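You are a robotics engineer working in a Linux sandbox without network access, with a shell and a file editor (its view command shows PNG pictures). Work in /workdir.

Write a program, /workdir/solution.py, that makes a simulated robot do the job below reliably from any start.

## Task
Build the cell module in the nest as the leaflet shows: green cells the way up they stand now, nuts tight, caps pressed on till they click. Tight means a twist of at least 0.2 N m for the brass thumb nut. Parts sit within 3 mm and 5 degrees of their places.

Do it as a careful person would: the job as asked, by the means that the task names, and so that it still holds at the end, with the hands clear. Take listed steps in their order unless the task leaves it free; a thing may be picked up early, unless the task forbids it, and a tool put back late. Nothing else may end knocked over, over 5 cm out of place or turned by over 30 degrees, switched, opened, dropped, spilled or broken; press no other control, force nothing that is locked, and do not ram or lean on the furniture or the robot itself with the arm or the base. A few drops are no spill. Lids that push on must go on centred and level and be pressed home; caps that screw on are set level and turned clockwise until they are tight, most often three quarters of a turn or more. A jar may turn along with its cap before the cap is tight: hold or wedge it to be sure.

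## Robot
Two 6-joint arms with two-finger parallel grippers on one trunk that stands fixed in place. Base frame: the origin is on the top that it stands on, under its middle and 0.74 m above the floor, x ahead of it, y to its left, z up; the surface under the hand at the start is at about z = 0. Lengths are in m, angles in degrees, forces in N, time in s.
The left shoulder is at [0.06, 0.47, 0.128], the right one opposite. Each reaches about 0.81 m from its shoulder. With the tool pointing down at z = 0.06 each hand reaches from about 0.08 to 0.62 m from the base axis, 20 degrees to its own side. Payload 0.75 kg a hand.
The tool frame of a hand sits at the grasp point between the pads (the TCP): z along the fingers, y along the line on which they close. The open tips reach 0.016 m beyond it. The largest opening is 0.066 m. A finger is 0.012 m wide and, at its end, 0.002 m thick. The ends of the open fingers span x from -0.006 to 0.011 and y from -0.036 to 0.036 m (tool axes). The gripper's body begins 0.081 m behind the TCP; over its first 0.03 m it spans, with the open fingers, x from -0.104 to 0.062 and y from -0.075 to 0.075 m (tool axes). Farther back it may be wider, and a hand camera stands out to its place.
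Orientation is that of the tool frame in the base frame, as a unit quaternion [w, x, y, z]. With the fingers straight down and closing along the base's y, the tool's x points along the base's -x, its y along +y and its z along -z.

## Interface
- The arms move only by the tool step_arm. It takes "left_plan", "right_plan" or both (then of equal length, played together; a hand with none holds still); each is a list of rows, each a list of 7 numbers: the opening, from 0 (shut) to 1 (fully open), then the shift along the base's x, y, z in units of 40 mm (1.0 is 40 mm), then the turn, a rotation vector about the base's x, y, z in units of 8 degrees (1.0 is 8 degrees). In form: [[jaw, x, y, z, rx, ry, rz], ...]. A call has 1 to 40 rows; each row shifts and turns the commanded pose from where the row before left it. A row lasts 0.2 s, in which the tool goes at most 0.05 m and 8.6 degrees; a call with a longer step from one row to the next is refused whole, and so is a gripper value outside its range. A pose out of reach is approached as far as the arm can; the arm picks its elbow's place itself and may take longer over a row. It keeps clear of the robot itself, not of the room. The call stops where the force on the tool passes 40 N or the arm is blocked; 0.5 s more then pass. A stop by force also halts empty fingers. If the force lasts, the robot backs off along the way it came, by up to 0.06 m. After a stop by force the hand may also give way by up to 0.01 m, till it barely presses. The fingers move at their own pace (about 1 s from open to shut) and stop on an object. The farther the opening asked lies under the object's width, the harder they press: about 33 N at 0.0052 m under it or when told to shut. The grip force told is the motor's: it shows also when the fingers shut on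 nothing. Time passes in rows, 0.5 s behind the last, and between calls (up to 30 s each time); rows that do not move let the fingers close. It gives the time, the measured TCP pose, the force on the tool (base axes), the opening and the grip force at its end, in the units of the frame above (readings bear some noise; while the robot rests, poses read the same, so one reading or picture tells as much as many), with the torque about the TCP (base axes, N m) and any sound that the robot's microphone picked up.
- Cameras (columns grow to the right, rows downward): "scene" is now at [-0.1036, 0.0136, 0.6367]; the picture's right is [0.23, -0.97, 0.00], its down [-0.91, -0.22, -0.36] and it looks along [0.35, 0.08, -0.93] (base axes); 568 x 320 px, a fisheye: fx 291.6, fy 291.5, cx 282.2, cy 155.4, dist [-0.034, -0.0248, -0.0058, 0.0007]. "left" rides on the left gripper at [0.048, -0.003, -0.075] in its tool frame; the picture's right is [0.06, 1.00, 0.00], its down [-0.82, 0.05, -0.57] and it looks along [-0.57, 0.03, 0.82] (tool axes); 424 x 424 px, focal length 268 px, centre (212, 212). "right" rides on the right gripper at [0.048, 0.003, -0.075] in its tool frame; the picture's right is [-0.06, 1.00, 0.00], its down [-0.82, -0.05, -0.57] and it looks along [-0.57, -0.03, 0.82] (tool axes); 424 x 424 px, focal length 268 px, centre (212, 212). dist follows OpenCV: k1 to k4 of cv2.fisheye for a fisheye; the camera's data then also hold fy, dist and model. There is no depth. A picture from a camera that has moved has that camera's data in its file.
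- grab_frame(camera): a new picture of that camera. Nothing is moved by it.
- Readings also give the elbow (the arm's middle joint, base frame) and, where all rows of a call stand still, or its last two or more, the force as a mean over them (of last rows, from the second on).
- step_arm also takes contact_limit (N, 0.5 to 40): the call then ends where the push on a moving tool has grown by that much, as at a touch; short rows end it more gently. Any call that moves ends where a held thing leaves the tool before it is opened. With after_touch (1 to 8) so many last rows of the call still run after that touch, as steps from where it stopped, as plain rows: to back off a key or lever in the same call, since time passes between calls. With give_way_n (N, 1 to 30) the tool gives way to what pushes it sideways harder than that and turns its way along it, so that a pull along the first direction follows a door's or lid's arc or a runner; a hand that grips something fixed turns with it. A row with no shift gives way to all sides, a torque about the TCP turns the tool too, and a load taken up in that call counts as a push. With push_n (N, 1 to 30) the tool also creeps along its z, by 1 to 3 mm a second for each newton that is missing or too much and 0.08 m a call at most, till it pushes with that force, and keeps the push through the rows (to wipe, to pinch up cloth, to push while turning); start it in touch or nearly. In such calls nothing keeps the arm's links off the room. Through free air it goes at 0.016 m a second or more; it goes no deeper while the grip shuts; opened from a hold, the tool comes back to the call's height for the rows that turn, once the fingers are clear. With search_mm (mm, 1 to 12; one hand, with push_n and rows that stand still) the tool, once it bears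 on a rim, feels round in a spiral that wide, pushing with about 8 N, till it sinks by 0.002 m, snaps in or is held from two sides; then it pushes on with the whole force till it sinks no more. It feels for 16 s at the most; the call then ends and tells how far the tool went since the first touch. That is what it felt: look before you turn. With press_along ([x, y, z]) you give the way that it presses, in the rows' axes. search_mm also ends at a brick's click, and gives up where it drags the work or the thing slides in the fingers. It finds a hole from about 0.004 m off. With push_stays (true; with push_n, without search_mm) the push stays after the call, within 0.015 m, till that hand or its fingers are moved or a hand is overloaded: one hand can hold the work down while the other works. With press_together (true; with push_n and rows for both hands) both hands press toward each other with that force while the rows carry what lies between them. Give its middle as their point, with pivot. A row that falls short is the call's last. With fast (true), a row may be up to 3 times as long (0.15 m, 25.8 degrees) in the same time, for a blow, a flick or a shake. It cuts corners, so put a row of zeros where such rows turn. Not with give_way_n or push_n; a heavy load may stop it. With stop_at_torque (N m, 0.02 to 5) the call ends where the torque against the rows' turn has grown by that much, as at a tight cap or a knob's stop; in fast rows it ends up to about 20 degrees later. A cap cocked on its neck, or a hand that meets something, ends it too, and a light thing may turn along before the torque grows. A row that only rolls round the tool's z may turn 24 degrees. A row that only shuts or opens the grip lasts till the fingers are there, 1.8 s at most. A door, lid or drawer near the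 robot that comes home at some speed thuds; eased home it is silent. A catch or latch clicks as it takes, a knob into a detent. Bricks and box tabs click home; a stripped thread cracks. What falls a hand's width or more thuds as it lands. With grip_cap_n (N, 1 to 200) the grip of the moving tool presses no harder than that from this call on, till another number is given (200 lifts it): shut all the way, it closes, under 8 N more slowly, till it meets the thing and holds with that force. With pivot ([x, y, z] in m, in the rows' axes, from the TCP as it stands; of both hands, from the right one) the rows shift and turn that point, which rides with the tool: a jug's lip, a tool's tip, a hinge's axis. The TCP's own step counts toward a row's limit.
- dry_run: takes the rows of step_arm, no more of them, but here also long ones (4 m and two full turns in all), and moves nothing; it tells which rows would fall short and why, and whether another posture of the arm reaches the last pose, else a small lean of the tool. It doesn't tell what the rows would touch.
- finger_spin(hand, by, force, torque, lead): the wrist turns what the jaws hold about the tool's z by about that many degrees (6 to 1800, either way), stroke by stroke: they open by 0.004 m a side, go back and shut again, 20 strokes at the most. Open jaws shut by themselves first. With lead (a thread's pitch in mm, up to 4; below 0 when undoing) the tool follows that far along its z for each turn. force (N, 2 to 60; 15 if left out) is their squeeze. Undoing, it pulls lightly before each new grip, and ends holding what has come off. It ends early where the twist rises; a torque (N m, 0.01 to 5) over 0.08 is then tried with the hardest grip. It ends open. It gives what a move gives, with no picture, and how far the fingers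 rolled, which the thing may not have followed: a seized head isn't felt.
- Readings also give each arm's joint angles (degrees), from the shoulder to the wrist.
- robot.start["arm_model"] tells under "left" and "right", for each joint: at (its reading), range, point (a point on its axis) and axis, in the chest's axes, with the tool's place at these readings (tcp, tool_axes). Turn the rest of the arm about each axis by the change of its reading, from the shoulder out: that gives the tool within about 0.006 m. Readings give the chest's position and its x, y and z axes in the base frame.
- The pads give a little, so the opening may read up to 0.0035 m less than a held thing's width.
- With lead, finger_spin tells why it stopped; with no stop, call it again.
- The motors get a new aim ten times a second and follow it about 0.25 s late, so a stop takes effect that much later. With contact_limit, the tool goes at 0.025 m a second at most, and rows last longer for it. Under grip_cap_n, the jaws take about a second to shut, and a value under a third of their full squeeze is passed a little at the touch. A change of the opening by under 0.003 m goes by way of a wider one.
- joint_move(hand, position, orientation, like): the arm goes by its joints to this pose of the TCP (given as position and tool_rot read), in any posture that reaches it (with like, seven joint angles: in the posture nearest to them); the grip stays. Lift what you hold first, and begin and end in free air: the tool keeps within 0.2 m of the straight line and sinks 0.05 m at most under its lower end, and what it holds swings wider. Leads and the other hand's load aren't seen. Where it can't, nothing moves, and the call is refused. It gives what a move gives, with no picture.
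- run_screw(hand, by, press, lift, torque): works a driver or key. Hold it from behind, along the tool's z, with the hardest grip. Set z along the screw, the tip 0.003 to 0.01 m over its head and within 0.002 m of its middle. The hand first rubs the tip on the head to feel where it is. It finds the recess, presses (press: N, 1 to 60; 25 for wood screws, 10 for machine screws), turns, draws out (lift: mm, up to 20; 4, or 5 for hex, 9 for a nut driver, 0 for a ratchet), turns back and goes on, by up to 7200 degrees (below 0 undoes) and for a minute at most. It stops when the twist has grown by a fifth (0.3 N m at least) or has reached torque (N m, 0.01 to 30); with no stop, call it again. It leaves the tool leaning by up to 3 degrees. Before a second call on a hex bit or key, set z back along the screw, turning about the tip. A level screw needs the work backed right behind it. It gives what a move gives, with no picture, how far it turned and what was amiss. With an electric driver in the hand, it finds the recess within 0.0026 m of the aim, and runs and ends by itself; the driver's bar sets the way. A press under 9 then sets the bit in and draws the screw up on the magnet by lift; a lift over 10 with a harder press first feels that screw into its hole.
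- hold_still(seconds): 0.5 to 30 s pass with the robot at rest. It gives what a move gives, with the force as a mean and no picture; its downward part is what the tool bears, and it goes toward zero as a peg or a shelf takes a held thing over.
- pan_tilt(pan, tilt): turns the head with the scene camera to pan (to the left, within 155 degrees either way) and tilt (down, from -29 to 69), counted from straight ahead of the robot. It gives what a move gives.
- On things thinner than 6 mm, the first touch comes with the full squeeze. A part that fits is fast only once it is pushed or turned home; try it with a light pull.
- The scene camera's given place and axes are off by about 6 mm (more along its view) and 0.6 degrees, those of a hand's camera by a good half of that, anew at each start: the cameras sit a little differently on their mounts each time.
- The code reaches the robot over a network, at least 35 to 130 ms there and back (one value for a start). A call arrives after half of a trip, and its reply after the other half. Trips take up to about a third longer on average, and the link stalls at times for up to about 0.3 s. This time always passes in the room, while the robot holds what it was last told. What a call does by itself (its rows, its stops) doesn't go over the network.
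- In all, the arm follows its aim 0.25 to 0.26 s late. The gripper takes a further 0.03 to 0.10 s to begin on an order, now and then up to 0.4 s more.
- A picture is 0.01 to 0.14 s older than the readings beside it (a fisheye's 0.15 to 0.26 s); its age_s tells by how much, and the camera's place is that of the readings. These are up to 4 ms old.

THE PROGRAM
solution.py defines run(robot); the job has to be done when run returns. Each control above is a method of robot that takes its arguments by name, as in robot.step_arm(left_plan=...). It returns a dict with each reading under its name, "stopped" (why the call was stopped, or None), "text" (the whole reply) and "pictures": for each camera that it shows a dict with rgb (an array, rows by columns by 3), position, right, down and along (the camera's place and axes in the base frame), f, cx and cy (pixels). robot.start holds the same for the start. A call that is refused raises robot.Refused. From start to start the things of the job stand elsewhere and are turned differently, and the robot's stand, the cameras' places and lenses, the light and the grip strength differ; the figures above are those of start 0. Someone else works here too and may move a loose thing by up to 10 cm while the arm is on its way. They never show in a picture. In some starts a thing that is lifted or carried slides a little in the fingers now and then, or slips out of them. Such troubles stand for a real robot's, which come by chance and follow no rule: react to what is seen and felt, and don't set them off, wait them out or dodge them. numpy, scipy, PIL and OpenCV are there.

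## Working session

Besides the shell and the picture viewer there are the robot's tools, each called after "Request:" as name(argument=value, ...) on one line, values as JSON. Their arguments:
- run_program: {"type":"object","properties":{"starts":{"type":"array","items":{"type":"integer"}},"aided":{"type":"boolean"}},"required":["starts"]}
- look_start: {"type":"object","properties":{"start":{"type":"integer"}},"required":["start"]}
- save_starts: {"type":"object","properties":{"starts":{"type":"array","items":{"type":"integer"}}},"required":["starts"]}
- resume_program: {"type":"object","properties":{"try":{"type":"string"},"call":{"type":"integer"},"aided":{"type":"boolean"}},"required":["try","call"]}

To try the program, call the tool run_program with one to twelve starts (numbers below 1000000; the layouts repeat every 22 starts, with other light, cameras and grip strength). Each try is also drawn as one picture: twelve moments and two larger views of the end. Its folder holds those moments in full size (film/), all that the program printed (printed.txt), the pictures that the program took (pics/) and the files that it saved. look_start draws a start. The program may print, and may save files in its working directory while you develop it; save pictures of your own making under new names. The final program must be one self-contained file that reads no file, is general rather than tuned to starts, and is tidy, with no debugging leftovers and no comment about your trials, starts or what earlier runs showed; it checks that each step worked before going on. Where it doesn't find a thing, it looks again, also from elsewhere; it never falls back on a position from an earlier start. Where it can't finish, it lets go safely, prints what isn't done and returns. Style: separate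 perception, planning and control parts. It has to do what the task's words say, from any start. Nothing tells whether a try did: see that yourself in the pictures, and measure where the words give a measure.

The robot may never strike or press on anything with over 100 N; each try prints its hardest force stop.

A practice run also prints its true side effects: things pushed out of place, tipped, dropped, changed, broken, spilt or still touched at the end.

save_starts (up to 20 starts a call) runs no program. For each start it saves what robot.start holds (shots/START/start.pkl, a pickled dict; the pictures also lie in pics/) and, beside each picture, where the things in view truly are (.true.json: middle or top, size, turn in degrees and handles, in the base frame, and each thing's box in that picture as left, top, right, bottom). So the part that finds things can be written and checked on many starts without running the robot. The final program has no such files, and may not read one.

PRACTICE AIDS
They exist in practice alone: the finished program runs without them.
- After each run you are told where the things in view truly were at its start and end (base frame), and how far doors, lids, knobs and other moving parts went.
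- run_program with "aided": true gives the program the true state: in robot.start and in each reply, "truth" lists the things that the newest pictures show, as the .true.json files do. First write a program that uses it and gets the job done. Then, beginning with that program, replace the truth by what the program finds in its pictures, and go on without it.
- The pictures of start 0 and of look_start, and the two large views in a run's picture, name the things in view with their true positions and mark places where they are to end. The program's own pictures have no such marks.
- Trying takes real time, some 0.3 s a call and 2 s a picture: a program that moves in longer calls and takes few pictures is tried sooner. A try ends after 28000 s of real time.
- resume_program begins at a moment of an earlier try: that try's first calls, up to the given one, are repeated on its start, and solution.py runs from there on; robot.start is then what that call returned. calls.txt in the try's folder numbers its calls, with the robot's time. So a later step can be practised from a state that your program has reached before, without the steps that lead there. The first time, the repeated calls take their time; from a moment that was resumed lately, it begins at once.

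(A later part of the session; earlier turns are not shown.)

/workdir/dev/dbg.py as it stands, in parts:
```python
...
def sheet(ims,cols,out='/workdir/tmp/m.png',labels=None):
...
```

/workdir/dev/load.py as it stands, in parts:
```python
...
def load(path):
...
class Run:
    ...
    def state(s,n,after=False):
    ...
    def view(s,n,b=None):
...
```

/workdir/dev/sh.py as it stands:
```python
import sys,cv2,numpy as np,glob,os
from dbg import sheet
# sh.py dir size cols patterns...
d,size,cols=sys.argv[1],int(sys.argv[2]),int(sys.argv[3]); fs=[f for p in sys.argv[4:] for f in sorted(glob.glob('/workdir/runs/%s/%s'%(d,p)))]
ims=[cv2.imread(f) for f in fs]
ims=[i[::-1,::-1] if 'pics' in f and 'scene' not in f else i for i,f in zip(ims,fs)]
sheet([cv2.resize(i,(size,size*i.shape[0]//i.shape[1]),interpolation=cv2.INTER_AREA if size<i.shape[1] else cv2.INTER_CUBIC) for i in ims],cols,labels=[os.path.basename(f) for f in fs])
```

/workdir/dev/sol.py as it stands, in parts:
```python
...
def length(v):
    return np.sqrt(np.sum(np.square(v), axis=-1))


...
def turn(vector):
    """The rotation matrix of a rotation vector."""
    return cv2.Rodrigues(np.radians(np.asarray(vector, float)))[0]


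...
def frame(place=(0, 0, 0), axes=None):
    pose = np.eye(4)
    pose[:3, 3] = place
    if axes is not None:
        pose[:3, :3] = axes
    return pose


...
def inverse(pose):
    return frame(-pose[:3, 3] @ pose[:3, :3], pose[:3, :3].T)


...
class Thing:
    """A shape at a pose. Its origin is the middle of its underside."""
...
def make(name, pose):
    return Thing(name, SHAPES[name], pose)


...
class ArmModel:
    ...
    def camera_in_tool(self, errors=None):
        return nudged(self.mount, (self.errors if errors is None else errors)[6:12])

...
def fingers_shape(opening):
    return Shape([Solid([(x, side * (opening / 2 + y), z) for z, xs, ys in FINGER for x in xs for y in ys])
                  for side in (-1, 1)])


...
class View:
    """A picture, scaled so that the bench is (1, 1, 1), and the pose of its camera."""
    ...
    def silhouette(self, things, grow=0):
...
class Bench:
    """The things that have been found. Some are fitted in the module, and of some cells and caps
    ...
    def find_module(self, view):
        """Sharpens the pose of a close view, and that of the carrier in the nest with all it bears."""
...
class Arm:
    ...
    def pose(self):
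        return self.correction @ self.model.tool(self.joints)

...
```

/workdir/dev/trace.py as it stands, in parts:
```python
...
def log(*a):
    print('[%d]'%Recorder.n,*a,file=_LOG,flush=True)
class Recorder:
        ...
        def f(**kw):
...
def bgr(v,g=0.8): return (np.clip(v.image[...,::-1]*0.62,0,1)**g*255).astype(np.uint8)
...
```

```bash
cd /workdir && grep -v -E "bring|sight" runs/022_start26/log.txt | cut -c1-220 | head -120
```

```text
[85]   found cell 0.82 [416.  289.    8.6] [ 0.8 91.1 -0.8] tilt 91
[85]   found cell 0.75 [380.  142.7  14.8] [ 67.9  70.3 -67.7] tilt 90
[85]   found black cap 0.72 [460.6  47.    7.9] [-4.7 90.1  4.7] tilt 90
[85] CHECKPOINT 0 carrier t=84 cpu 44
[85] PLAN carrier right cost 0.01 final [ 208.3 -231.6   -0. ] [-0.   0.   1.8] lean 0 0 grip [ 2.5  0.  32. ] [  0. 180.   0.] open 66 66
[87]   confirm carrier True 0.61 [-0.21 -0.09  0.    0.    0.   -0.11]
[92]     shut 57.7 [-1.6 -2.   2.2]
[103]   over carrier 0.76 [-0.46  0.92 -1.59  0.07  0.47 -0.01] side 1.0 up -1.6 ptp 0.7 slack [-0.21  0.55 -0.1 ]
[103] CHECKPOINT 0 carrier t=0 cpu 49
[103] CHECKPOINT 1 cell t=0 cpu 50
[106]   confirm cell True 0.78 [-0.99  0.31  0.41 -0.   -0.24  0.01]
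[106]   ENDS cell [0. 0.] [0. 0.]  unsure [413.9 289.3   9.7] [ 0.7 90.2 -0.7]
[108]   confirm cell True 0.71 [ 1.5  -0.13  0.03 -0.01 -0.81  0.13]
[108]   ENDS cell [0.   0.08] [0.   0.72]  unsure [415.4 289.1   9.7] [ 0.6 89.4 -0.6]
[110]   confirm cell True 0.83 [ 1.42  0.42  1.09  0.59  0.02 -0.86]
[110]   ENDS cell [-1.22  0.  ] [1. 0.]   [381.4 143.2  16.7] [ 69.2  70.6 -67.9]
[110] PLAN cell left cost 0.00 final [386.1 403.9   0. ] [ -0.  -0. -15.] lean 0 0 grip [ 2.5  0.  63. ] [  0. 180.   0.] open 32 32
[112]   confirm cell True 0.51 [ 0.38 -0.14  0.   -0.    0.    0.  ]
[117]     shut 17.1 [ 3.2 -0.7  5.2]
[128]   over cell 0.32 [-0.49  0.03  2.09 -0.49 -0.13  0.  ] side 0.9 up 2.1 ptp 0.2 slack [-0.79 -0.27 -0.02]
[128] CHECKPOINT 1 cell t=0 cpu 55
[130]   confirm cell True 0.73 [ 0.09  0.01  0.14 -0.01 -0.69  0.02]
[130]   ENDS cell [0.  0.1] [0.   0.75]  unsure [415.5 289.2   9.9] [ 0.6 88.7 -0.6]
[132]   confirm cell True 0.80 [-2.86  0.19  0.07  0.01  0.99 -0.09]
[132]   ENDS cell [0. 0.] [0. 0.]  unsure [412.6 289.3   9.9] [ 0.6 89.7 -0.7]
[132] CHECKPOINT 2 cell t=0 cpu 56
[134]   confirm cell True 0.72 [ 2.87 -0.07 -0.16 -0.02 -1.15  0.01]
[134]   ENDS cell [0.   0.17] [0.   0.74]   [415.5 289.3   9.8] [ 0.6 88.5 -0.7]
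[134] PLAN cell left cost 0.00 final [337.4 411.5   0. ] [ -0.  -0. -15.] lean 0 0 grip [ 2.5  0.  63. ] [  0. 180.   0.] open 32 32
[136]   confirm cell True 0.46 [ 0.52  0.03 -0.   -0.    0.    0.  ]
[141]     shut 17.2 [-2.9  1.7  0.8]
[153]   over cell 0.18 [-0.49  0.08 -0.13  0.11  0.67  0.  ] side 0.5 up -0.1 ptp 0.2 slack [-0.68  0.16  0.21]
[153] CHECKPOINT 2 cell t=0 cpu 60
[153] CHECKPOINT 3 cell t=0 cpu 60
[153] PLAN cell left cost 0.00 final [217.1 433.8  -0. ] [  0.  -0. -15.] lean 0 0 grip [ 2.5  0.  63. ] [  0. 180.   0.] open 32 32
[155]   confirm cell True 0.36 [ 1.24  0.34  0.   -0.    0.   -0.  ]
[160]     shut 17.1 [1.5 0.  5.3]
[171]   over cell 0.14 [-0.75  0.11  4.29 -0.55 -0.22  0.  ] side 1.2 up 4.3 ptp 0.2 slack [-0.61  0.36  0.29]
[171] SETBACK the cell does not sit in its seat
[171]   FORGET cell [286.9   3.9  20.3] [ -0.4  -0.5 -59.2]
[171] CHECKPOINT 3 cell t=0 cpu 64
[180]   over cell 0.54 [-0.59 -1.06  0.16 -0.74  0.56 -0.  ] side 1.2 up 0.2 ptp 0.3 slack [0. 0. 0.]
[180]   found cell 0.36 [287.1   2.8  16.2] [ -1.    0.1 -59.2] tilt 1
[183]   confirm cell False 0.05 [ 0.41  1.45  0.04  0.58 -0.28 -0.01]
[183] SETBACK the cell is not where it was
[183]   FORGET cell [287.5   4.2  16.2] [ -0.3   0.2 -59.2]
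[183] CHECKPOINT 3 cell t=0 cpu 66
[192]   over cell 0.54 [-0.49 -1.3  -0.07 -0.81  0.15  0.  ] side 1.4 up -0.1 ptp 0.3 slack [0. 0. 0.]
[192]   found cell 0.05 [287.2   2.5  15.9] [ -0.8  -0.3 -59.2] tilt 1
[195]   confirm cell False 0.02 [-1.51  1.24  0.54  0.61  1.06 -0.06]
[195] SETBACK the cell is not where it was
[195]   FORGET cell [285.7   3.8  16.5] [ -0.8   1.  -59.2]
[195] CHECKPOINT 3 cell t=0 cpu 68
[204]   over cell 0.55 [-0.72 -0.92  0.18 -0.81  0.66 -0.  ] side 1.2 up 0.2 ptp 0.3 slack [0. 0. 0.]
[204]   found cell 0.02 [287.    2.9  16.2] [ -1.1   0.2 -59.2] tilt 1
[207]   confirm cell False 0.04 [ 0.56  1.99  0.29  1.3  -0.43 -0.04]
[207] SETBACK the cell is not where it was
[207]   FORGET cell [287.5   4.9  16.5] [  0.3   0.5 -59.3]
[207] CHECKPOINT 3 cell t=0 cpu 70
[216]   over cell 0.57 [-0.73 -0.59  0.19 -0.27  0.29  0.  ] side 0.9 up 0.2 ptp 0.1 slack [0. 0. 0.]
[216]   found cell 0.04 [287.    3.2  16.2] [ -0.4   0.1 -59.3] tilt 0
[219]   confirm cell False 0.02 [-1.44  0.96  0.42  0.18  0.95 -0.02]
[219] SETBACK the cell is not where it was
[219]   FORGET cell [285.5   4.2  16.6] [ -0.7   1.1 -59.3]
[219] CHECKPOINT 3 cell t=0 cpu 72
[228]   over cell 0.59 [-0.19 -0.84 -0.53 -0.28  0.12 -0.  ] side 0.9 up -0.5 ptp 0.1 slack [0. 0. 0.]
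[228]   found cell 0.02 [287.5   3.   15.5] [ -0.3  -0.  -59.3] tilt 0
[231]   confirm cell False 0.02 [-1.94  0.96  0.33 -0.14  1.29 -0.02]
[231] SETBACK the cell is not where it was
[231]   FORGET cell [285.6   4.   15.8] [ -1.1   1.1 -59.3]
[231] CHECKPOINT 3 cell t=0 cpu 75
[240]   over cell 0.55 [-1.05 -0.51 -0.79 -0.06  1.04 -0.  ] side 1.2 up -0.8 ptp 0.3 slack [0. 0. 0.]
[240]   found cell 0.02 [286.6   3.3  15.2] [ -0.6   0.9 -59.3] tilt 1
[243]   confirm cell False 0.03 [ 0.84  1.2   0.09  0.35 -0.83 -0.02]
[243] SETBACK the cell is not where it was
[243]   FORGET cell [287.5   4.5  15.3] [  0.2   0.3 -59.3]
[243] CHECKPOINT 3 cell t=0 cpu 77
[252]   over cell 0.60 [-0.59 -1.07 -0.18 -0.64  0.34 -0.  ] side 1.2 up -0.2 ptp 0.2 slack [0. 0. 0.]
[252]   found cell 0.03 [287.1   2.8  15.8] [ -0.8  -0.  -59.3] tilt 1
[255]   confirm cell False 0.02 [-2.17  0.9   0.41  0.22  1.48 -0.07]
[255] SETBACK the cell is not where it was
[255]   FORGET cell [284.9   3.7  16.2] [ -1.3   1.4 -59.4]
[255] CHECKPOINT 3 cell t=0 cpu 79
[264]   over cell 0.53 [-0.38 -0.56 -0.61 -0.27  0.32 -0.  ] side 0.7 up -0.6 ptp 0.1 slack [0. 0. 0.]
[264]   found cell 0.02 [287.3   3.3  15.4] [ -0.4   0.1 -59.4] tilt 0
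[267]   confirm cell False 0.04 [-1.85  0.85  0.52  0.33  1.26 -0.03]
[267] SETBACK the cell is not where it was
[267]   FORGET cell [285.5   4.1  15.9] [ -0.8   1.5 -59.4]
[267] CHECKPOINT 3 cell t=0 cpu 81
[276]   over cell 0.55 [-0.53 -0.89 -0.3  -0.4   0.49 -0.  ] side 1.0 up -0.3 ptp 0.2 slack [0. 0. 0.]
[276]   found cell 0.04 [287.2   2.9  15.7] [ -0.6   0.2 -59.4] tilt 1
[279]   confirm cell False 0.05 [ 0.79  1.72  0.32  0.87 -0.75 -0.01]
[279] SETBACK the cell is not where it was
[279]   FORGET cell [287.9   4.7  16. ] [  0.6   0.  -59.4]
[279] CHECKPOINT 3 cell t=0 cpu 84
[288]   over cell 0.60 [ 0.01 -0.84 -0.74 -0.53  0.02 -0.  ] side 0.8 up -0.7 ptp 0.2 slack [0. 0. 0.]
[288]   found cell 0.05 [287.7   3.   15.3] [ -0.5  -0.3 -59.4] tilt 1
[291]   confirm cell False 0.03 [-2.67  0.68  0.56  0.42  1.75 -0.07]
[291] SETBACK the cell is not where it was
[291]   FORGET cell [285.    3.7  15.8] [ -1.    1.6 -59.5]
[291] CHECKPOINT 3 cell t=0 cpu 86
[300]   over cell 0.54 [-0.89 -0.6  -0.61 -0.15  0.86 -0.  ] side 1.1 up -0.6 ptp 0.3 slack [0. 0. 0.]
[300]   found cell 0.03 [286.8   3.2  15.4] [ -0.6   0.7 -59.5] tilt 1
[303]   confirm cell False 0.07 [ 1.8   2.22  0.52  1.08 -1.51 -0.05]
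[303] SETBACK the cell is not where it was
[303]   FORGET cell [288.6   5.4  15.9] [  1.2  -0.1 -59.5]
[303] CHECKPOINT 3 cell t=0 cpu 89
[312]   over cell 0.55 [-0.39 -1.38 -0.52 -0.9   0.43 -0.  ] side 1.4 up -0.5 ptp 0.3 slack [0. 0. 0.]
[312]   found cell 0.07 [287.3   2.5  15.5] [ -1.   -0.1 -59.5] tilt 1
[315]   confirm cell False 0.05 [ 0.92  2.75  0.23  1.67 -0.82 -0.  ]
[315] SETBACK the cell is not where it was
[315]   FORGET cell [288.2   5.2  15.7] [  0.9   0.  -59.5]
[315] CHECKPOINT 3 cell t=0 cpu 91
[324]   over cell 0.52 [-1.   -0.52 -0.37 -0.13  1.19 -0.  ] side 1.1 up -0.4 ptp 0.4 slack [0. 0. 0.]
[324]   found cell 0.05 [286.7   3.3  15.6] [ -0.7   1.  -59.5] tilt 1
[327]   confirm cell False 0.07 [ 1.77  2.01  0.35  1.25 -1.66 -0.09]
[327] SETBACK the cell is not where it was
[327]   FORGET cell [288.5   5.3  16. ] [  1.3   0.2 -59.6]
[327] CHECKPOINT 3 cell t=0 cpu 94
[336]   over cell 0.56 [-0.96 -0.72 -0.58 -0.3   0.65 -0.  ] side 1.2 up -0.6 ptp 0.2 slack [0. 0. 0.]
```

```bash
cd /workdir/dev && ls ../runs/022_start26 | head -50 | tr '\n' ' '; python sh.py 022_start26 520 3 'o0112*' 'o0128*' 'o0153*' 'o0171*' 'o0180*' 'o0183*'
```

```text
calls.txt cp103.pkl cp128.pkl cp132.pkl cp153.pkl cp171.pkl cp183.pkl cp195.pkl cp207.pkl cp219.pkl cp231.pkl cp243.pkl cp255.pkl cp267.pkl cp279.pkl cp291.pkl cp303.pkl cp315.pkl cp327.pkl cp339.pkl cp351.pkl cp363.pkl cp375.pkl cp387.pkl cp400.pkl cp85.pkl film film.png log.txt o0087_confirm.jpg o0095_sight.jpg o0097_sight.jpg o0100_sight.jpg o0103_over.jpg o0106_confirm.jpg o0108_confirm.jpg o0110_confirm.jpg o0112_confirm.jpg o0120_sight.jpg o0122_sight.jpg o0125_sight.jpg o0128_over.jpg o0130_confirm.jpg o0132_confirm.jpg o0134_confirm.jpg o0136_confirm.jpg o0144_sight.jpg o0146_sight.jpg o0150_sight.jpg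 o0153_over.jpg 
```

View /workdir/tmp/m.png

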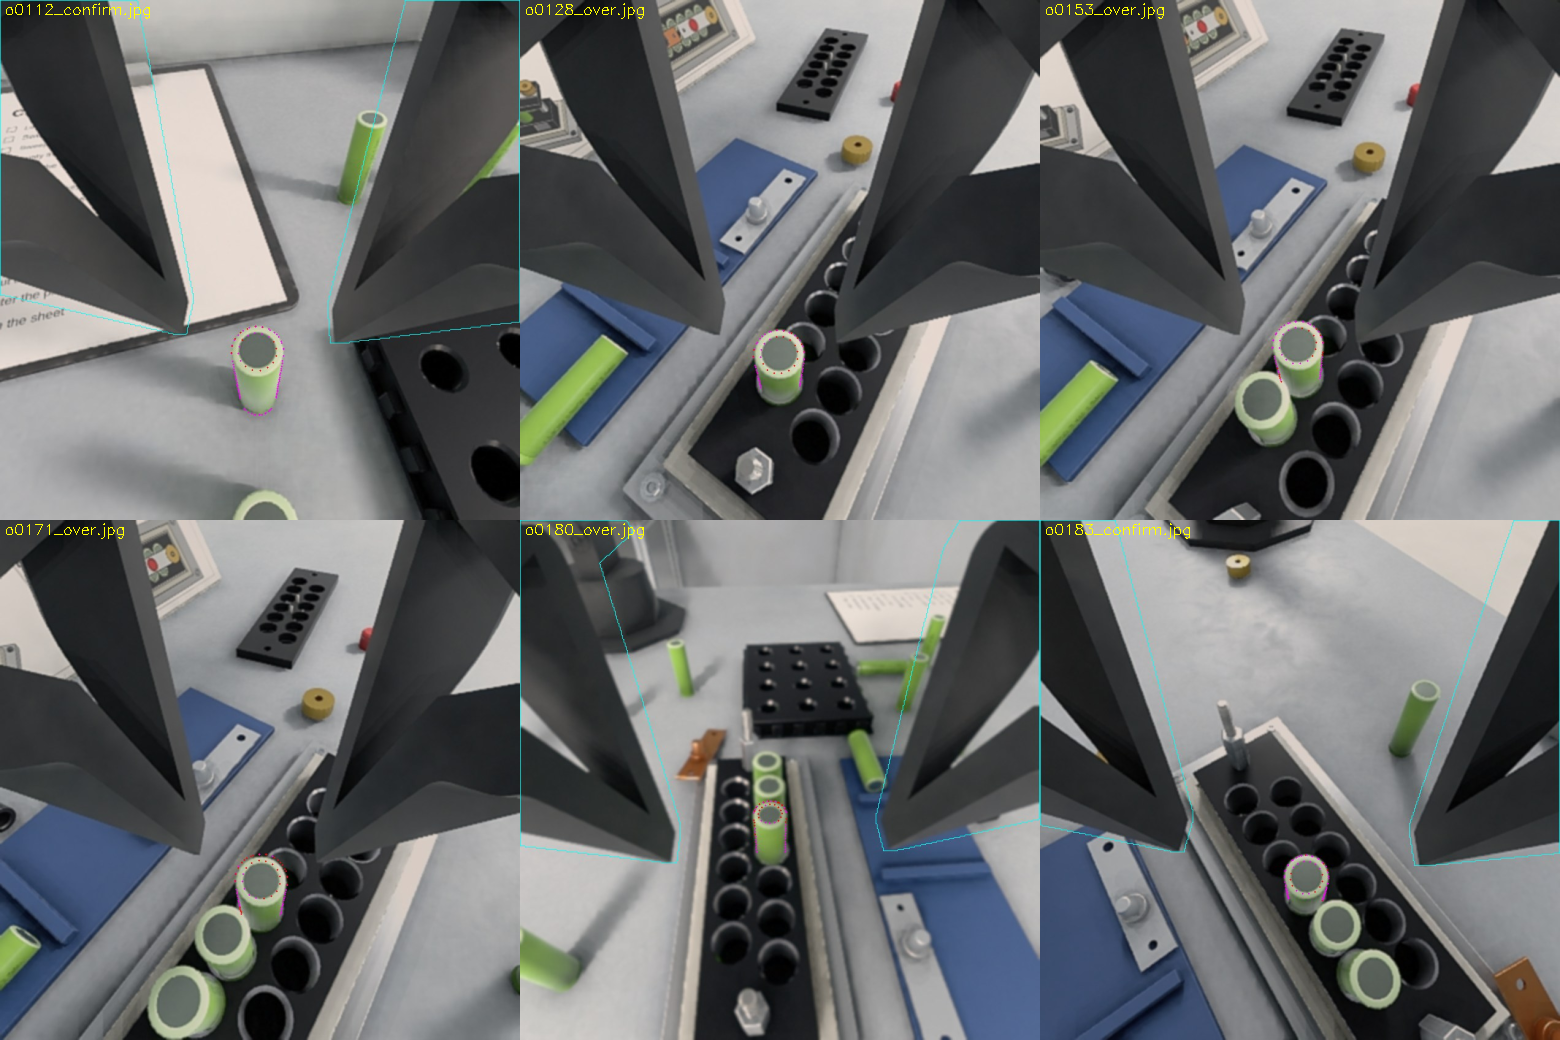

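```bash
cd /workdir && for r in 44 35 36; do echo == $r; grep -E "over |confirm |SETBACK|ENDS|FORGET|found|REFUSED|EVERY|missing" runs/022_start$r/log.txt | awk '{ if ($2=="over"||$2=="confirm") printf "%s%s:%s%s ", $1,substr($2,1,1),substr($3,1,3),($2=="over"? ($4 ~ /^[0-9]/ ? $4 : $5) : ($4=="True"||$4=="False" ? $5 : $6)); else printf "\n%s\n", substr($0,1,170) }' | head -60; echo; done
```

```text
== 44
[87]c:car0.61 [105]o:car0.74 [108]c:cel0.38 [124]o:cel0.43 [127]c:cel0.64 [143]o:cel0.52 [145]c:cel0.76 [163]o:cel0.61 [166]c:cel0.63 [183]o:cel0.40 [185]c:cel0.65 [203]o:cel0.46 [205]c:cel0.63 [232]o:cel0.51 [234]c:cel0.43 [250]o:cel0.21 [252]c:cel0.32 
[294] SETBACK the cell does not go into its seat
[303]c:cel0.52 [306]c:cel0.66 [323]o:cel0.50 [326]c:cel0.65 [344]o:cel0.27 [346]c:cel0.60 [363]o:cel0.36 [365]c:cel0.53 [381]o:cel0.36 [383]c:cel0.65 [409]o:cel0.41 [412]c:alu0.86 [426]c:alu0.81 [428]c:pla0.79 [446]o:pla0.81 [449]c:cop0.72 [465]o:cop0.68 [468]c:alu0.77 [486]o:alu0.41 [489]c:nut0.70 [525]o:nut0.58 [528]o:nut0.60 [536]o:nut0.38 [542]o:nut0.38 [550]o:nut0.48 [556]o:nut0.43 [564]o:nut0.49 [571]o:nut0.49 [578]o:nut0.56 [591]o:nut0.53 [594]c:nut0.66 [620]o:nut0.69 [623]o:nut0.65 [631]o:nut0.51 [637]o:nut0.51 [643]o:nut0.54 [648]o:nut0.54 [655]o:nut0.52 [661]o:nut0.50 [668]o:nut0.53 [675]o:nut0.55 [687]o:nut0.51 [689]c:bla0.61 
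[689]   ENDS black cap [ 0.   -0.09] [0. 1.]   [486.7 -16.6  -0. ] [ 0. -0.  0.]
[691]c:bla0.51 [707]o:bla0.47 [709]o:bla0.51 [718]o:bla0.38 [720]c:red0.72 
[720]   ENDS red cap [ 0.   -0.02] [0. 1.]   [ 215.6 -186.5    0. ] [0. 0. 0.]
[722]c:red0.69 [739]o:red0.76 [741]o:red0.76 [750]o:red0.75 
== 35
[87]c:alu0.79 [101]c:alu0.79 [104]c:car0.67 [123]o:car0.76 [126]c:cel0.46 [142]o:cel0.44 [144]c:cel0.57 [162]o:cel0.35 [164]c:cel0.51 [207]o:cel0.52 [209]c:cel0.51 [225]o:cel0.17 [227]c:cel0.65 [243]o:cel0.32 [245]c:cel0.64 [262]o:cel0.27 [264]c:cel0.62 [280]o:cel0.48 [282]c:cel0.48 [298]o:cel0.28 [300]c:cel0.62 [326]o:cel0.44 [328]c:cel0.51 [345]o:cel0.26 [347]c:cel0.49 
[353] SETBACK the cell slipped out of the fingers

[353]   FORGET cell [205.3 175.6  43.5] [  0.3   0.1 -60.1]

[364]   found cell 0.76 [139.3 150.5   9.3] [-16.7  88.8  16.7] tilt 90
[366]c:cel0.62 
[366]   ENDS cell [ 0.   -0.65] [0. 1.] turned  [198.9 175.   10. ] [ 17.6 -89.7  17.3]
[368]c:cel0.64 [384]o:cel0.27 [387]c:cel0.76 
[396] SETBACK the fingers missed the cell

[396]   FORGET cell [199.3 174.2  10.3] [ 16.5 -88.   16.7]

[396] REFUSED step_arm row 1 steps farther than a row can; nothing moved

[396] SETBACK the robot refused a move (row 1 steps farther than a row can; nothing moved)

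[396] EVERYWHERE ['cell']

[396] REFUSED step_arm row 1 steps farther than a row can; nothing moved

[396] SETBACK the robot refused a move (row 1 steps farther than a row can; nothing moved)

[396] EVERYWHERE ['cell']

[396] REFUSED step_arm row 1 steps farther than a row can; nothing moved

[396] SETBACK the robot refused a move (row 1 steps farther than a row can; nothing moved)

[396] EVERYWHERE ['cell']

[396] REFUSED step_arm row 1 steps farther than a row can; nothing moved

[396] SETBACK the robot refused a move (row 1 steps farther than a row can; nothing moved)

[396] EVERYWHERE ['cell']

[396] REFUSED step_arm row 1 steps farther than a row can; nothing moved

[396] SETBACK the robot refused a move (row 1 steps farther than a row can; nothing moved)

[396] EVERYWHERE ['cell']

[396] REFUSED step_arm row 1 steps farther than a row can; nothing moved

[396] SETBACK the robot refused a move (row 1 steps farther than a row can; nothing moved)

[396] EVERYWHERE ['cell']

[396] REFUSED step_arm row 1 steps farther than a row can; nothing moved

[396] SETBACK the robot refused a move (row 1 steps farther than a row can; nothing moved)

[396] EVERYWHERE ['cell']

[396] REFUSED step_arm row 1 steps farther than a row can; nothing moved

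[396] SETBACK the robot refused a move (row 1 steps farther than a row can; nothing moved)

[396] EVERYWHERE ['cell']

== 36

[85]   found red cap 0.72 [180.1  44.9   3.7] [-5.9 35.2  1.9] tilt 36

[85]   found copper bar 0.79 [423.4  67.3   8.8] [-21.    3.8 -17.5] tilt 21
[87]c:car0.58 [105]o:car0.80 [108]c:cel0.45 [125]o:cel0.43 [127]c:cel0.49 [143]o:cel0.17 [145]c:cel0.45 [162]o:cel0.32 [164]c:cel0.62 [200]o:cel0.50 [202]c:cel0.68 [218]o:cel0.33 [220]c:cel0.66 [245]o:cel0.39 [247]c:cel0.51 [263]o:cel0.30 [265]c:cel0.51 
[305] SETBACK the cell does not go into its seat
[314]c:cel0.45 [316]c:cel0.44 [333]o:cel0.32 [335]c:cel0.65 
[342] SETBACK the cell slipped out of the fingers

[342]   FORGET cell [498.4 205.5  52.4] [ -0.2   0.1 -30.4]

[353]   found cell 0.57 [496.2 204.2  -1.1] [0.1 0.1 0. ] tilt 0
[355]c:cel0.44 
[355]   ENDS cell [0.   0.59] [0. 1.]   [495.5 204.3   0. ] [-0. -0.  0.]
[357]c:cel0.61 [373]o:cel0.27 [375]c:cel0.66 [408]o:cel0.30 [410]c:cel0.69 [434]o:cel0.38 [437]c:cel0.72 [453]o:cel0.53 [455]c:pla0.74 [473]o:pla0.79 [476]c:cop0.86 [494]o:cop0.73 [497]c:alu0.40 [525]o:alu0.58 [528]c:nut0.00 
[528] SETBACK the nut is not where it was

[528]   FORGET nut [442.1 151.8   0. ] [  0.   0. -45.]

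[537]   found nut 0.66 [442.8 210.3  -1.1] [0.6 0.1 0. ] tilt 1
[539]c:nut0.66 [555]o:nut0.54 [558]o:nut0.60 [566]o:nut0.54 [574]o:nut0.53 [581]o:nut0.51 [589]o:nut0.56 [596]o:nut0.53 [604]o:nut0.56 [612]o:nut0.51 [624]o:nut0.59 [626]c:nut0.77 
[633] SETBACK the nut slipped out of the fingers

[633]   FORGET nut [441.6 210.7  41.4] [  0.5   0.6 -14.9]

[643]   found nut 0.65 [422.9 188.2  -1.9] [11.   1.8 -0. ] tilt 11

[643] SETBACK there is no way to grip the nut

[643]   FORGET nut [422.9 188.2  -1.9] [11.   1.8 -0. ]

[652]   found nut 0.65 [422.5 186.7  -3.2] [3.1 5.4 0. ] tilt 6
[654]c:nut0.74 [672]o:nut0.23 [676]o:nut0.19 [683]o:nut0.18 [690]o:nut0.22 [697]o:nut0.18 [704]o:nut0.21 [710]o:nut0.15 
[710] SETBACK the nut does not sit in its seat

[710]   FORGET nut [272.5 -86.   85.4] [-0.1 -0.3 74. ]
[720]o:nut0.20 
[720]   found nut 0.76 [268.3 -73.7 105.2] [ 72.  121.7 -31.8] tilt 137
[722]c:nut0.57 [736]c:nut0.28 [738]c:nut0.51 [754]o:nut0.68 [757]o:nut0.55 [765]o:nut0.50 [771]o:nut0.47 [776]o:nut0.49 [781]o:nut0.48 [789]o:nut0.50 [794]o:nut0.50 [803]o:nut0.66 [805]c:bla0.59 
[805]   ENDS black cap [ 0.   -0.09] [0. 1.]   [474.8 -55.2   0. ] [ 0. -0. -0.]
[807]c:bla0.57 [828]o:bla0.32 [831]o:bla0.36 [840]o:bla0.36 [842]c:red0.69 
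[842]   ENDS red cap [0.   1.34] [0. 1.] turned  [192.2  47.5  19.2] [   0.2 -142.6    6.2]
[845]c:red0.52 [859]c:red0.54 [862]c:red0.52 [876]c:red0.49 [879]c:red0.51 
[923] SETBACK the red cap does not go into its seat
[931]c:red0.59 [933]c:red0.69 [951]o:red0.75 
```

```bash
cd /workdir && awk -F'[][]' '$2>=250 && $2<=324' runs/022_start44/log.txt | cut -c1-200; echo; awk -F'[][]' '$2>=263 && $2<=316' runs/022_start36/log.txt | cut -c1-200
```

```text
[250]   over cell 0.21 [0.24 0.36 3.23 0.29 0.17 0.  ] side 0.4 up 3.2 ptp 0.1 slack [-0.44 -0.53  0.61]
[250] CHECKPOINT 7 cell t=0 cpu 74
[250] CHECKPOINT 8 cell t=0 cpu 74
[250] PLAN cell left cost 0.52 final [176.9 199.7   0. ] [  0.   0. -75.] lean 0 0 grip [ 2.5  0.  69. ] [  0. 180.   0.] open 32 32
[252]   confirm cell True 0.32 [ 0.15  0.93 -0.   -0.    0.    0.  ]
[257]     shut 17.0 [ 0.8 -3.5  6. ]
[260]   sight 0.60 moved [ 0.24  0.23 -0.35 -0.33 -0.3  -0.  ] slack [-0.15 -0.24  0.96] off [-0.02  1.71 81.18 -0.14 -0.19  0.29]
[261]     bring [ 0.47 -1.02 37.47  0.06 -0.07 -0.17] [ 1.9 -2.6  4. ]
[262]   sight 0.50 moved [ 0.09  0.29 -0.34 -0.35 -0.11 -0.01] slack [-0.04 -0.4   1.14] off [ 0.64 -1.22 38.01 -0.22 -0.25 -0.33]
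[263]     bring [-0.2  -0.61 32.89  0.04 -0.07 -0.02] [ 1.4 -5.4  4.7]
[264]   >> step_arm stopped in row 6 (left hand): the force on the tool changed by as much as w
[264]     bring [-0.76  0.92 29.39 -0.02  0.02  0.07] [-7.6 17.8 -4.5]
[265]     bring [ 0.73 -0.11 19.44  0.14  0.08  0.13] [ 0.8 -2.7  3. ]
[266]   sight 0.48 moved [ 5.67 -0.69 -0.26  0.31  5.8  -0.05] slack [ 0.19 -0.52  1.29] off [ 3.1   5.02 19.92  5.32 -2.49  0.08]
[269]     bring [ 0.93  0.53 36.1   0.39 -0.2   0.05] [ 10.1 -20.4   1.2]
[270]   sight 0.48 moved [-1.3  -0.13  0.36  0.17 -1.14 -0.02] slack [ 0.31 -0.19  1.36] off [ 0.19 -0.27 35.95 -0.54  0.51 -0.  ]
[271]     bring [ 0.68  0.54 34.8  -0.1  -0.01 -0.18] [-2.5  7.5  0.6]
[272]     bring [ 0.74  0.13 29.67  0.16 -0.26  0.4 ] [ 1.1 -1.7  4. ]
[273]   >> step_arm stopped in row 6 (left hand): the force on the tool changed by as much as w
[273]     bring [-0.61  0.43 27.13 -0.07 -0.08  0.15] [-6.6 14.4 -4.2]
[274]   >> step_arm stopped in row 5 (left hand): the force on the tool changed by as much as w
[274]     bring [-0.57  0.56 28.3   0.24  0.17 -0.23] [-7.1 15.4 -3.9]
[275]   sight 0.43 moved [ 3.69 -0.07 -0.29  0.14  3.86 -0.02] slack [-0.01 -0.22  1.25] off [ 1.05  4.   28.13  3.76 -1.67 -0.17]
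[278]     bring [ 0.9   0.51 35.23  0.39  0.11  0.03] [  9.7 -20.2   1. ]
[279]   sight 0.52 moved [-1.57 -0.14  0.59  0.19 -1.31 -0.04] slack [-0.13  0.23  1.56] off [-0.16 -0.71 35.29 -0.8   0.91 -0.02]
[280]     bring [ 0.85  1.68 31.19  0.41 -0.05 -0.04] [-7.4 16.5 -4. ]
[281]     bring [-0.16  0.24 31.4   0.17 -0.04 -0.09] [ 4.2 -7.7  0.1]
[282]   >> step_arm stopped in row 7 (left hand): the force on the tool changed by as much as w
[282]     bring [-0.17  1.25 26.55  0.05  0.1   0.14] [-4.3 12.5 -2.4]
[283]   >> step_arm stopped in row 5 (left hand): the force on the tool changed by as much as w
[283]     bring [ 0.89 -1.45 26.57 -0.52 -0.11 -0.08] [ 1.4 -2.4  1.2]
[284]   sight 0.46 moved [ 0.96 -0.23 -0.14  0.22  1.05 -0.06] slack [-0.13  0.01  1.15] off [ 1.09 -0.57 26.14  0.55 -0.39 -0.06]
[287]     bring [-0.4   0.09 37.89  0.5   0.02 -0.22] [  8.5 -19.2   1.4]
[288]   sight 0.55 moved [-0.39 -0.09  0.38  0.17 -0.2  -0.04] slack [0.11 0.18 1.55] off [-0.24 -0.08 37.92  0.42  0.18 -0.15]
[289]     bring [-0.23  0.02 33.23 -0.03  0.29  0.02] [  9.4 -20.5   0.7]
[290]   >> step_arm stopped in row 7 (left hand): the force on the tool changed by as much as w
[290]     bring [ 1.06  0.43 25.69 -0.45 -0.3  -0.14] [-3.2  5.8 -2.4]
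[291]   >> step_arm stopped in row 5 (left hand): the force on the tool changed by as much as w
[291]     bring [ 1.46 -0.19 25.58 -0.2  -0.27 -0.03] [ 2.7 -2.8  0.4]
[292]   sight 0.46 moved [ 1.2  -0.13 -0.24  0.15  1.23 -0.04] slack [0.05 0.11 1.43] off [ 1.86  0.96 25.5   0.98 -0.73  0.  ]
[294] SETBACK the cell does not go into its seat
[294] CHECKPOINT 8 cell t=383 cpu 80
[295]   set_down [105.5  43.    0. ] [  0.   0. -90.]
[297]   sight 0.70 moved [-5.53  0.    0.22 -0.11 -5.68  0.01] slack [0. 0. 0.] off [ 0.18 -6.75 46.82 -5.68 -0.08 -0.42]
[298]     bring [ 0.52  1.3  13.32  0.23 -0.12  0.27] [-1.  10.5 -2.2]
[299]     bring [ 0.42 -1.62  6.23 -0.27 -0.17 -0.  ] [ 0.4 -1.5  4. ]
[300]     bring [-1.4  -1.64 -0.2  -0.4   0.2  -0.05] [ 0.1 -1.7  3.8]
[303]   confirm cell True 0.52 [-1.23 -0.84  0.   -0.    0.    0.  ]
[303] PLAN cell right cost 0.50 final [104.3  42.2   0. ] [-0.  0. 90.] lean 0 0 grip [ 2.5  0.  69. ] [  0. 180.   0.] open 32 32
[306]   confirm cell True 0.66 [ 0.45 -1.3  -0.    0.    0.    0.  ]
[311]     shut 17.1 [ 2.7 11.3  3.1]
[314]   sight 0.66 moved [ 0.02 -0.06 -0.3   0.13 -0.16  0.  ] slack [-0.49 -0.61  1.13] off [-0.51 -0.43 81.6  -0.28  0.31 -0.03]
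[315]     bring [-0.81  0.42 39.44 -0.07  0.25  0.1 ] [0.6 2.  4.1]
[316]   sight 0.65 moved [ 0.1  -0.14 -0.15  0.03  0.11 -0.  ] slack [-0.93 -0.11  1.05] off [-0.57  0.51 39.51 -0.29  0.1   0.03]
[317]     bring [ 1.2  -0.78 32.68 -0.3  -0.03  0.09] [ 7.2 14.9  1.4]
[318]     bring [-0.06 -0.19 32.3  -0.16  0.26  0.02] [ 3.7  8.5 -1. ]
[319]     bring [ 0.29 -0.05 11.01 -0.23  0.07  0.07] [0.9 0.6 4.1]
[320]   sight 0.67 moved [ 2.49  0.12  0.46 -0.02  2.84  0.01] slack [-0.88 -0.12  0.46] off [-1.13 -2.01  9.96 -2.66  1.54  0.1 ]
[323]   over cell 0.50 [-0.6   0.05  2.32  0.46  0.3  -0.  ] side 0.6 up 2.3 ptp 0.2 slack [-0.57 -0.42  1.  ]
[323] CHECKPOINT 8 cell t=0 cpu 84
[323] CHECKPOINT 9 cell t=0 cpu 84
[323] PLAN cell left cost 0.57 final [292.6 360.3   0. ] [  0.  -0. -30.] lean 8 7 grip [ 1.2  0.  69.2] [  0.  172.5   0. ] open 32 32

[263]   over cell 0.30 [ 0.61 -0.75  1.78 -0.72  0.02 -0.  ] side 1.0 up 1.8 ptp 0.2 slack [-0.13 -0.67  0.95]
[263] CHECKPOINT 7 cell t=0 cpu 76
[263] CHECKPOINT 8 cell t=0 cpu 76
[263] PLAN cell left cost 0.50 final [199.  239.7  -0. ] [  0.  -0. -60.] lean 0 0 grip [ 2.5  0.  69. ] [  0. 180.   0.] open 32 32
[265]   confirm cell True 0.51 [ 0.05  0.05  0.   -0.    0.    0.  ]
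[270]     shut 16.8 [-1.  -0.7  4.7]
[273]   sight 0.53 moved [ 0.62 -0.72 -0.19  0.22 -0.21  0.  ] slack [ 0.43 -0.1   1.36] off [-2.06  0.18 83.16 -0.14  0.25 -0.04]
[274]     bring [-0.71 -0.83 40.21 -0.16  0.08 -0.1 ] [ 0.8 -1.9  3.8]
[275]   sight 0.50 moved [ 0.95  0.01 -3.24 -0.01  0.42  0.  ] slack [ 0.18 -0.27  1.34] off [-1.29  0.15 43.38  0.31  0.26 -0.15]
[276]     bring [ 1.26  0.09 32.76  0.34 -0.2   0.27] [ 1.1 -2.   4.3]
[277]     bring [ 0.77 -0.22 30.09  0.03 -0.08 -0.03] [  6.8 -14.5   2.6]
[278]     bring [ 0.78 -0.26 30.06 -0.13 -0.14 -0.12] [  6.4 -14.1   2.5]
[279]   >> step_arm stopped in row 4 (left hand): the force on the tool changed by as much as w
[279]     bring [-0.21 -0.19 30.23 -0.5  -0.03  0.16] [-4.2 10.3 -3.4]
[280]   sight 0.48 moved [ 2.44  0.39 -2.98 -0.4   1.92  0.04] slack [ 0.27 -0.36  1.43] off [-0.93  2.28 33.21  1.45  0.54  0.13]
[283]     bring [-0.11  0.34 37.19  0.36  0.14 -0.17] [  7.6 -15.1  -0.4]
[284]   sight 0.55 moved [ 0.57  0.1   0.21 -0.18 -0.14  0.03] slack [ 0.14 -0.17  1.43] off [-0.48  0.91 37.    0.28 -0.09 -0.28]
[285]     bring [-0.74 -0.55 33.79 -0.13  0.06 -0.07] [ 0.7 -1.9  3.1]
[286]     bring [-0.06 -0.56 32.86 -0.2  -0.05  0.05] [ 0.9 -3.4  7. ]
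[287]     bring [ 3.88 -7.61 31.98 -2.29 -1.21 -0.02] [ 1.7 -4.6 22.8]
[288]   sight 0.50 moved [ 5.85 -0.19 -0.01  0.1   4.69 -0.01] slack [ 0.25 -0.22  1.54] off [ 0.94 -2.79 31.64  1.7   1.22  0.02]
[290]     bring [ 0.21 -0.46 39.4   0.12  0.11  0.07] [  7.3 -13.9   1. ]
[291]   sight 0.52 moved [-0.74 -0.09 -3.21 -0.03  0.03 -0.01] slack [ 0.12 -0.1   1.48] off [ 0.37 -0.52 42.59  0.24  0.02  0.1 ]
[292]     bring [-0.02 -0.38 34.05  0.12  0.1  -0.03] [ 0.4 -1.3  4.3]
[293]   >> step_arm stopped in row 8 (left hand): the force on the tool changed by as much as w
[293]     bring [ 3.45 -9.01 33.   -2.18 -0.93 -0.17] [-0.9  2.2 -1. ]
[294]   sight 0.53 moved [ 6.55  0.3  -2.26  0.03  8.46  0.07] slack [ 0.13 -0.01  1.27] off [ 0.33 -2.74 33.93  5.25  3.23 -0.38]
[297]     bring [ 0.75 -0.05 38.79  0.5  -0.01 -0.03] [  5.5 -12.8  -0.3]
[298]   sight 0.52 moved [-0.79 -0.21  3.29  0.33 -2.69 -0.14] slack [-0.93 -0.34  1.44] off [ 0.74 -1.76 36.01 -1.98 -1.19  0.11]
[299]     bring [-1.67  1.51 32.06  0.23  0.09 -0.13] [-6.2 10.3 -2.7]
[300]     bring [ 0.27 -1.45 32.09  0.    0.15 -0.13] [-5.3 11.1 -2. ]
[301]     bring [ 1.35 -1.73 30.25 -0.31 -0.14  0.1 ] [  4.9 -11.3   0.3]
[302]   >> step_arm stopped in row 5 (left hand): the force on the tool changed by as much as w
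[302]     bring [ 3.15 -4.95 30.12 -1.29 -0.67  0.05] [-1.8  3.9 -1.5]
[303]   sight 0.50 moved [ 1.13 -0.08 -0.5   0.04  0.95 -0.02] slack [-0.95 -0.12  1.44] off [ 2.56 -3.6  30.32 -0.43 -0.22  0.05]
[305] SETBACK the cell does not go into its seat
[305] CHECKPOINT 8 cell t=388 cpu 82
[306]   set_down [102.  151.5   0. ] [  0.   0. -90.]
[308]   sight 0.59 moved [-0.54  0.25  0.37 -0.1  -0.31  0.07] slack [-0.37 -0.32 -0.11] off [-0.21 -1.81 46.34 -0.41 -0.21  0.01]
[309]     bring [-1.41 -0.72 14.89 -0.37  0.18 -0.01] [-0.8 -0.4  4.3]
[310]     bring [ 1.01 -0.03  5.02  0.01 -0.27 -0.12] [-0.8  0.1  2.3]
[311]     bring [ 1.38 -3.01  3.22 -0.68 -0.36 -0.19] [ 0.1 -1.1 11.3]
[314]   confirm cell True 0.45 [ 1.87 -0.57 -0.   -0.   -0.   -0.  ]
[314] PLAN cell left cost 0.50 final [103.9 150.9  -0. ] [ -0.  -0. -75.] lean 0 0 grip [ 2.5  0.  69. ] [  0. 180.   0.] open 32 32
[316]   confirm cell True 0.44 [-0.49 -0.5   0.    0.   -0.   -0.  ]
```

```bash
cd /workdir/dev && python - <<'E'
import cv2,numpy as np,glob
from dbg import sheet
fs=['022_start44/o0260_sight','022_start44/o0262_sight','022_start44/o0266_sight','022_start44/o0270_sight','022_start44/o0275_sight','022_start44/o0292_sight','022_start36/o0273_sight','022_start36/o0275_sight','022_start36/o0280_sight','022_start36/o0284_sight','022_start36/o0288_sight','022_start36/o0303_sight']
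sheet([cv2.imread('../runs/'+f+'.jpg')[360:800,230:620] for f in fs],4,labels=[f[9:] for f in fs])
E
```

```text
(no output)
```

View /workdir/tmp/m.png

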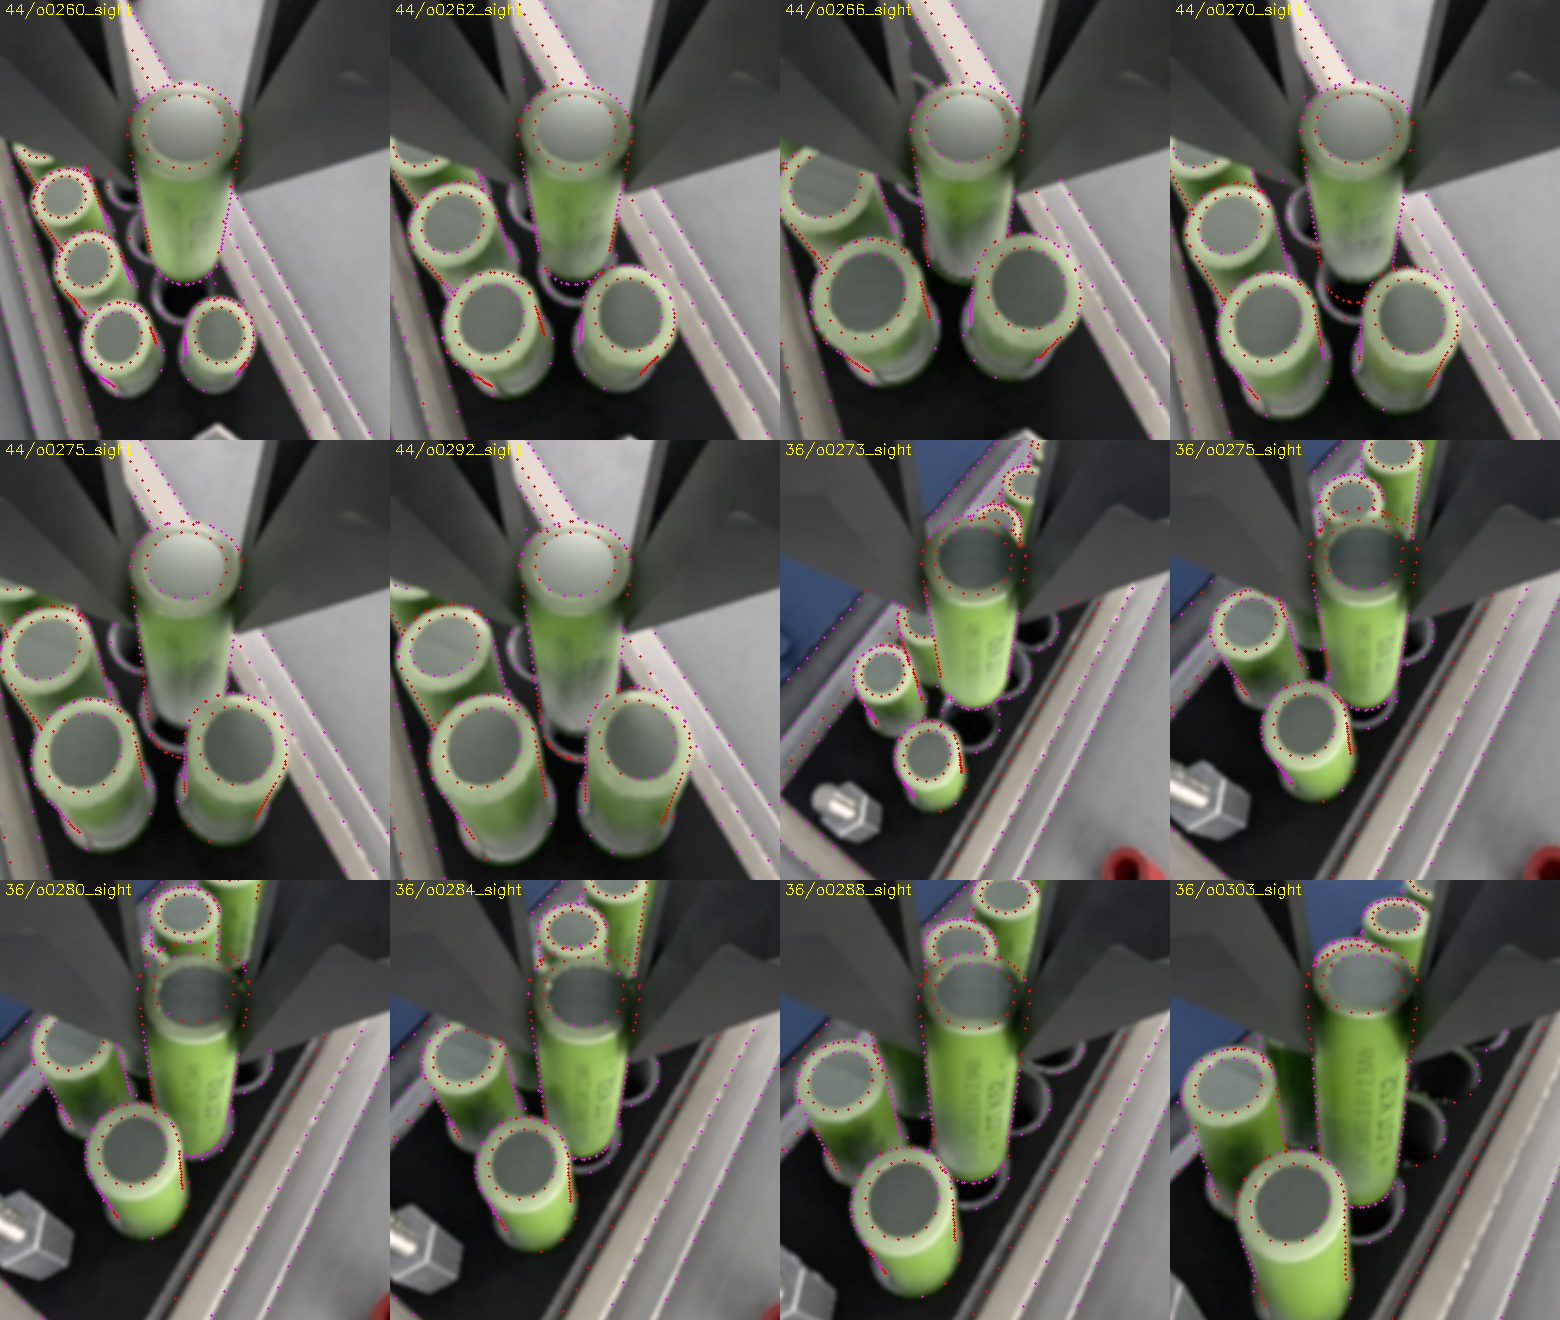

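```bash
cd /workdir/dev && cat > h1.py <<'E'
# collect held-thing sights and seat checks from runs into a cache
from load import *
import re
def nums(s): return np.array([float(x) for x in re.findall(r'-?\d+\.?\d*(?:e-?\d+)?',s)])
out=[]
for name in sys.argv[2:]:
    R=Run(name); seq=None
    for line in open(R.dir+'/log.txt'):
        m=re.match(r'\[(\d+)\] +(\S+)(.*)',line)
        if not m: continue
        n,kind,rest=int(m[1]),m[2],m[3]
        if kind=='PLAN' and 'NONE' not in rest:
            what=re.match(r' (.*?) (left|right)',rest)[1]; g=nums(rest.split('grip')[1].split('open')[0]); seq=dict(run=name,name=what,grip=frame(g[:3],turn(g[3:])),items=[],start=nums(rest.split('lean')[0])[-6:-3]); out.append(seq)
        if kind in('sight','over') and seq is not None:
            if kind=='over' and seq['items'] and seq['items'][-1][0]=='over': continue
            if R.rec[n-R.base][0]!='grab_frame': continue
            b=R.state(n); v=R.view(n,b)
            if b.bench.module: b.bench.find_module(v)
            th=[(t.name,t.pose) for t in b.bench.things[3:] if length(t.pose[:3,3]-seq['start'])>6]
            seq['items'].append((kind,n,dict(rgb=v.rgb,pose=v.pose,mount=v.model.camera_in_tool(),opening=v.opening,matrix=v.matrix,scale=(cv2.GaussianBlur(v.rgb.astype(np.float32),(0,0),.7).reshape(-1,3).mean(0)/v.image.reshape(-1,3).mean(0))),th,len(b.bench.module),rest))
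pickle.dump(out,open('../tmp/%s.pkl'%sys.argv[1],'wb')); print(len(out),sum(len(s['items']) for s in out))
E
cat >> load.py <<'E'
def cheapview(d):
    v=View.__new__(View); v.image=cv2.GaussianBlur(d['rgb'].astype(np.float32),(0,0),.7)/d['scale']; v.size=np.array([424,424]); v.valid=np.ones((424,424),bool)
    v.matrix=d['matrix']; v.pose=v.unsettled=d['pose']; v.eye=v.pose[:3,3]; v.tool=v.pose@inverse(d['mount']); v.tints={}; v.model=True; v.opening=d['opening']
    v.fingers=Thing('fingers',fingers_shape(round(v.opening)),v.tool); v.clear=v.valid&~v.silhouette([v.fingers],3); return v
def cheapbench(th):
    b=Bench(); b.things+=[make(*t) for t in th]; return b
E
python h1.py held 022_start44 022_start35 022_start36 022_start26; ls -la ../tmp/held.pkl
```

```text
70 295
-rw-r--r-- 1 agent agent 160497202 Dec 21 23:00 ../tmp/held.pkl
```

```bash
cd /workdir/dev && cat > h2.py <<'E'
from load import *
S=pickle.load(open('../tmp/held.pkl','rb'))
ims=[];lab=[]
for s in S:
    if s['name']!='cell': continue
    it=[i for i in s['items'] if i[0]=='sight']
    if len(it)<2: continue
    v=cheapview(it[1][2]); im=bgr(v)[::-1,::-1][195:375,150:270]; ims.append(cv2.resize(im,None,fx=1.45,fy=1.45,interpolation=cv2.INTER_CUBIC)); lab.append(s['run'][-2:]+':%d'%it[1][1])
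sheet(ims,9,labels=lab)
E
python h2.py
```

```text
(no output)
```

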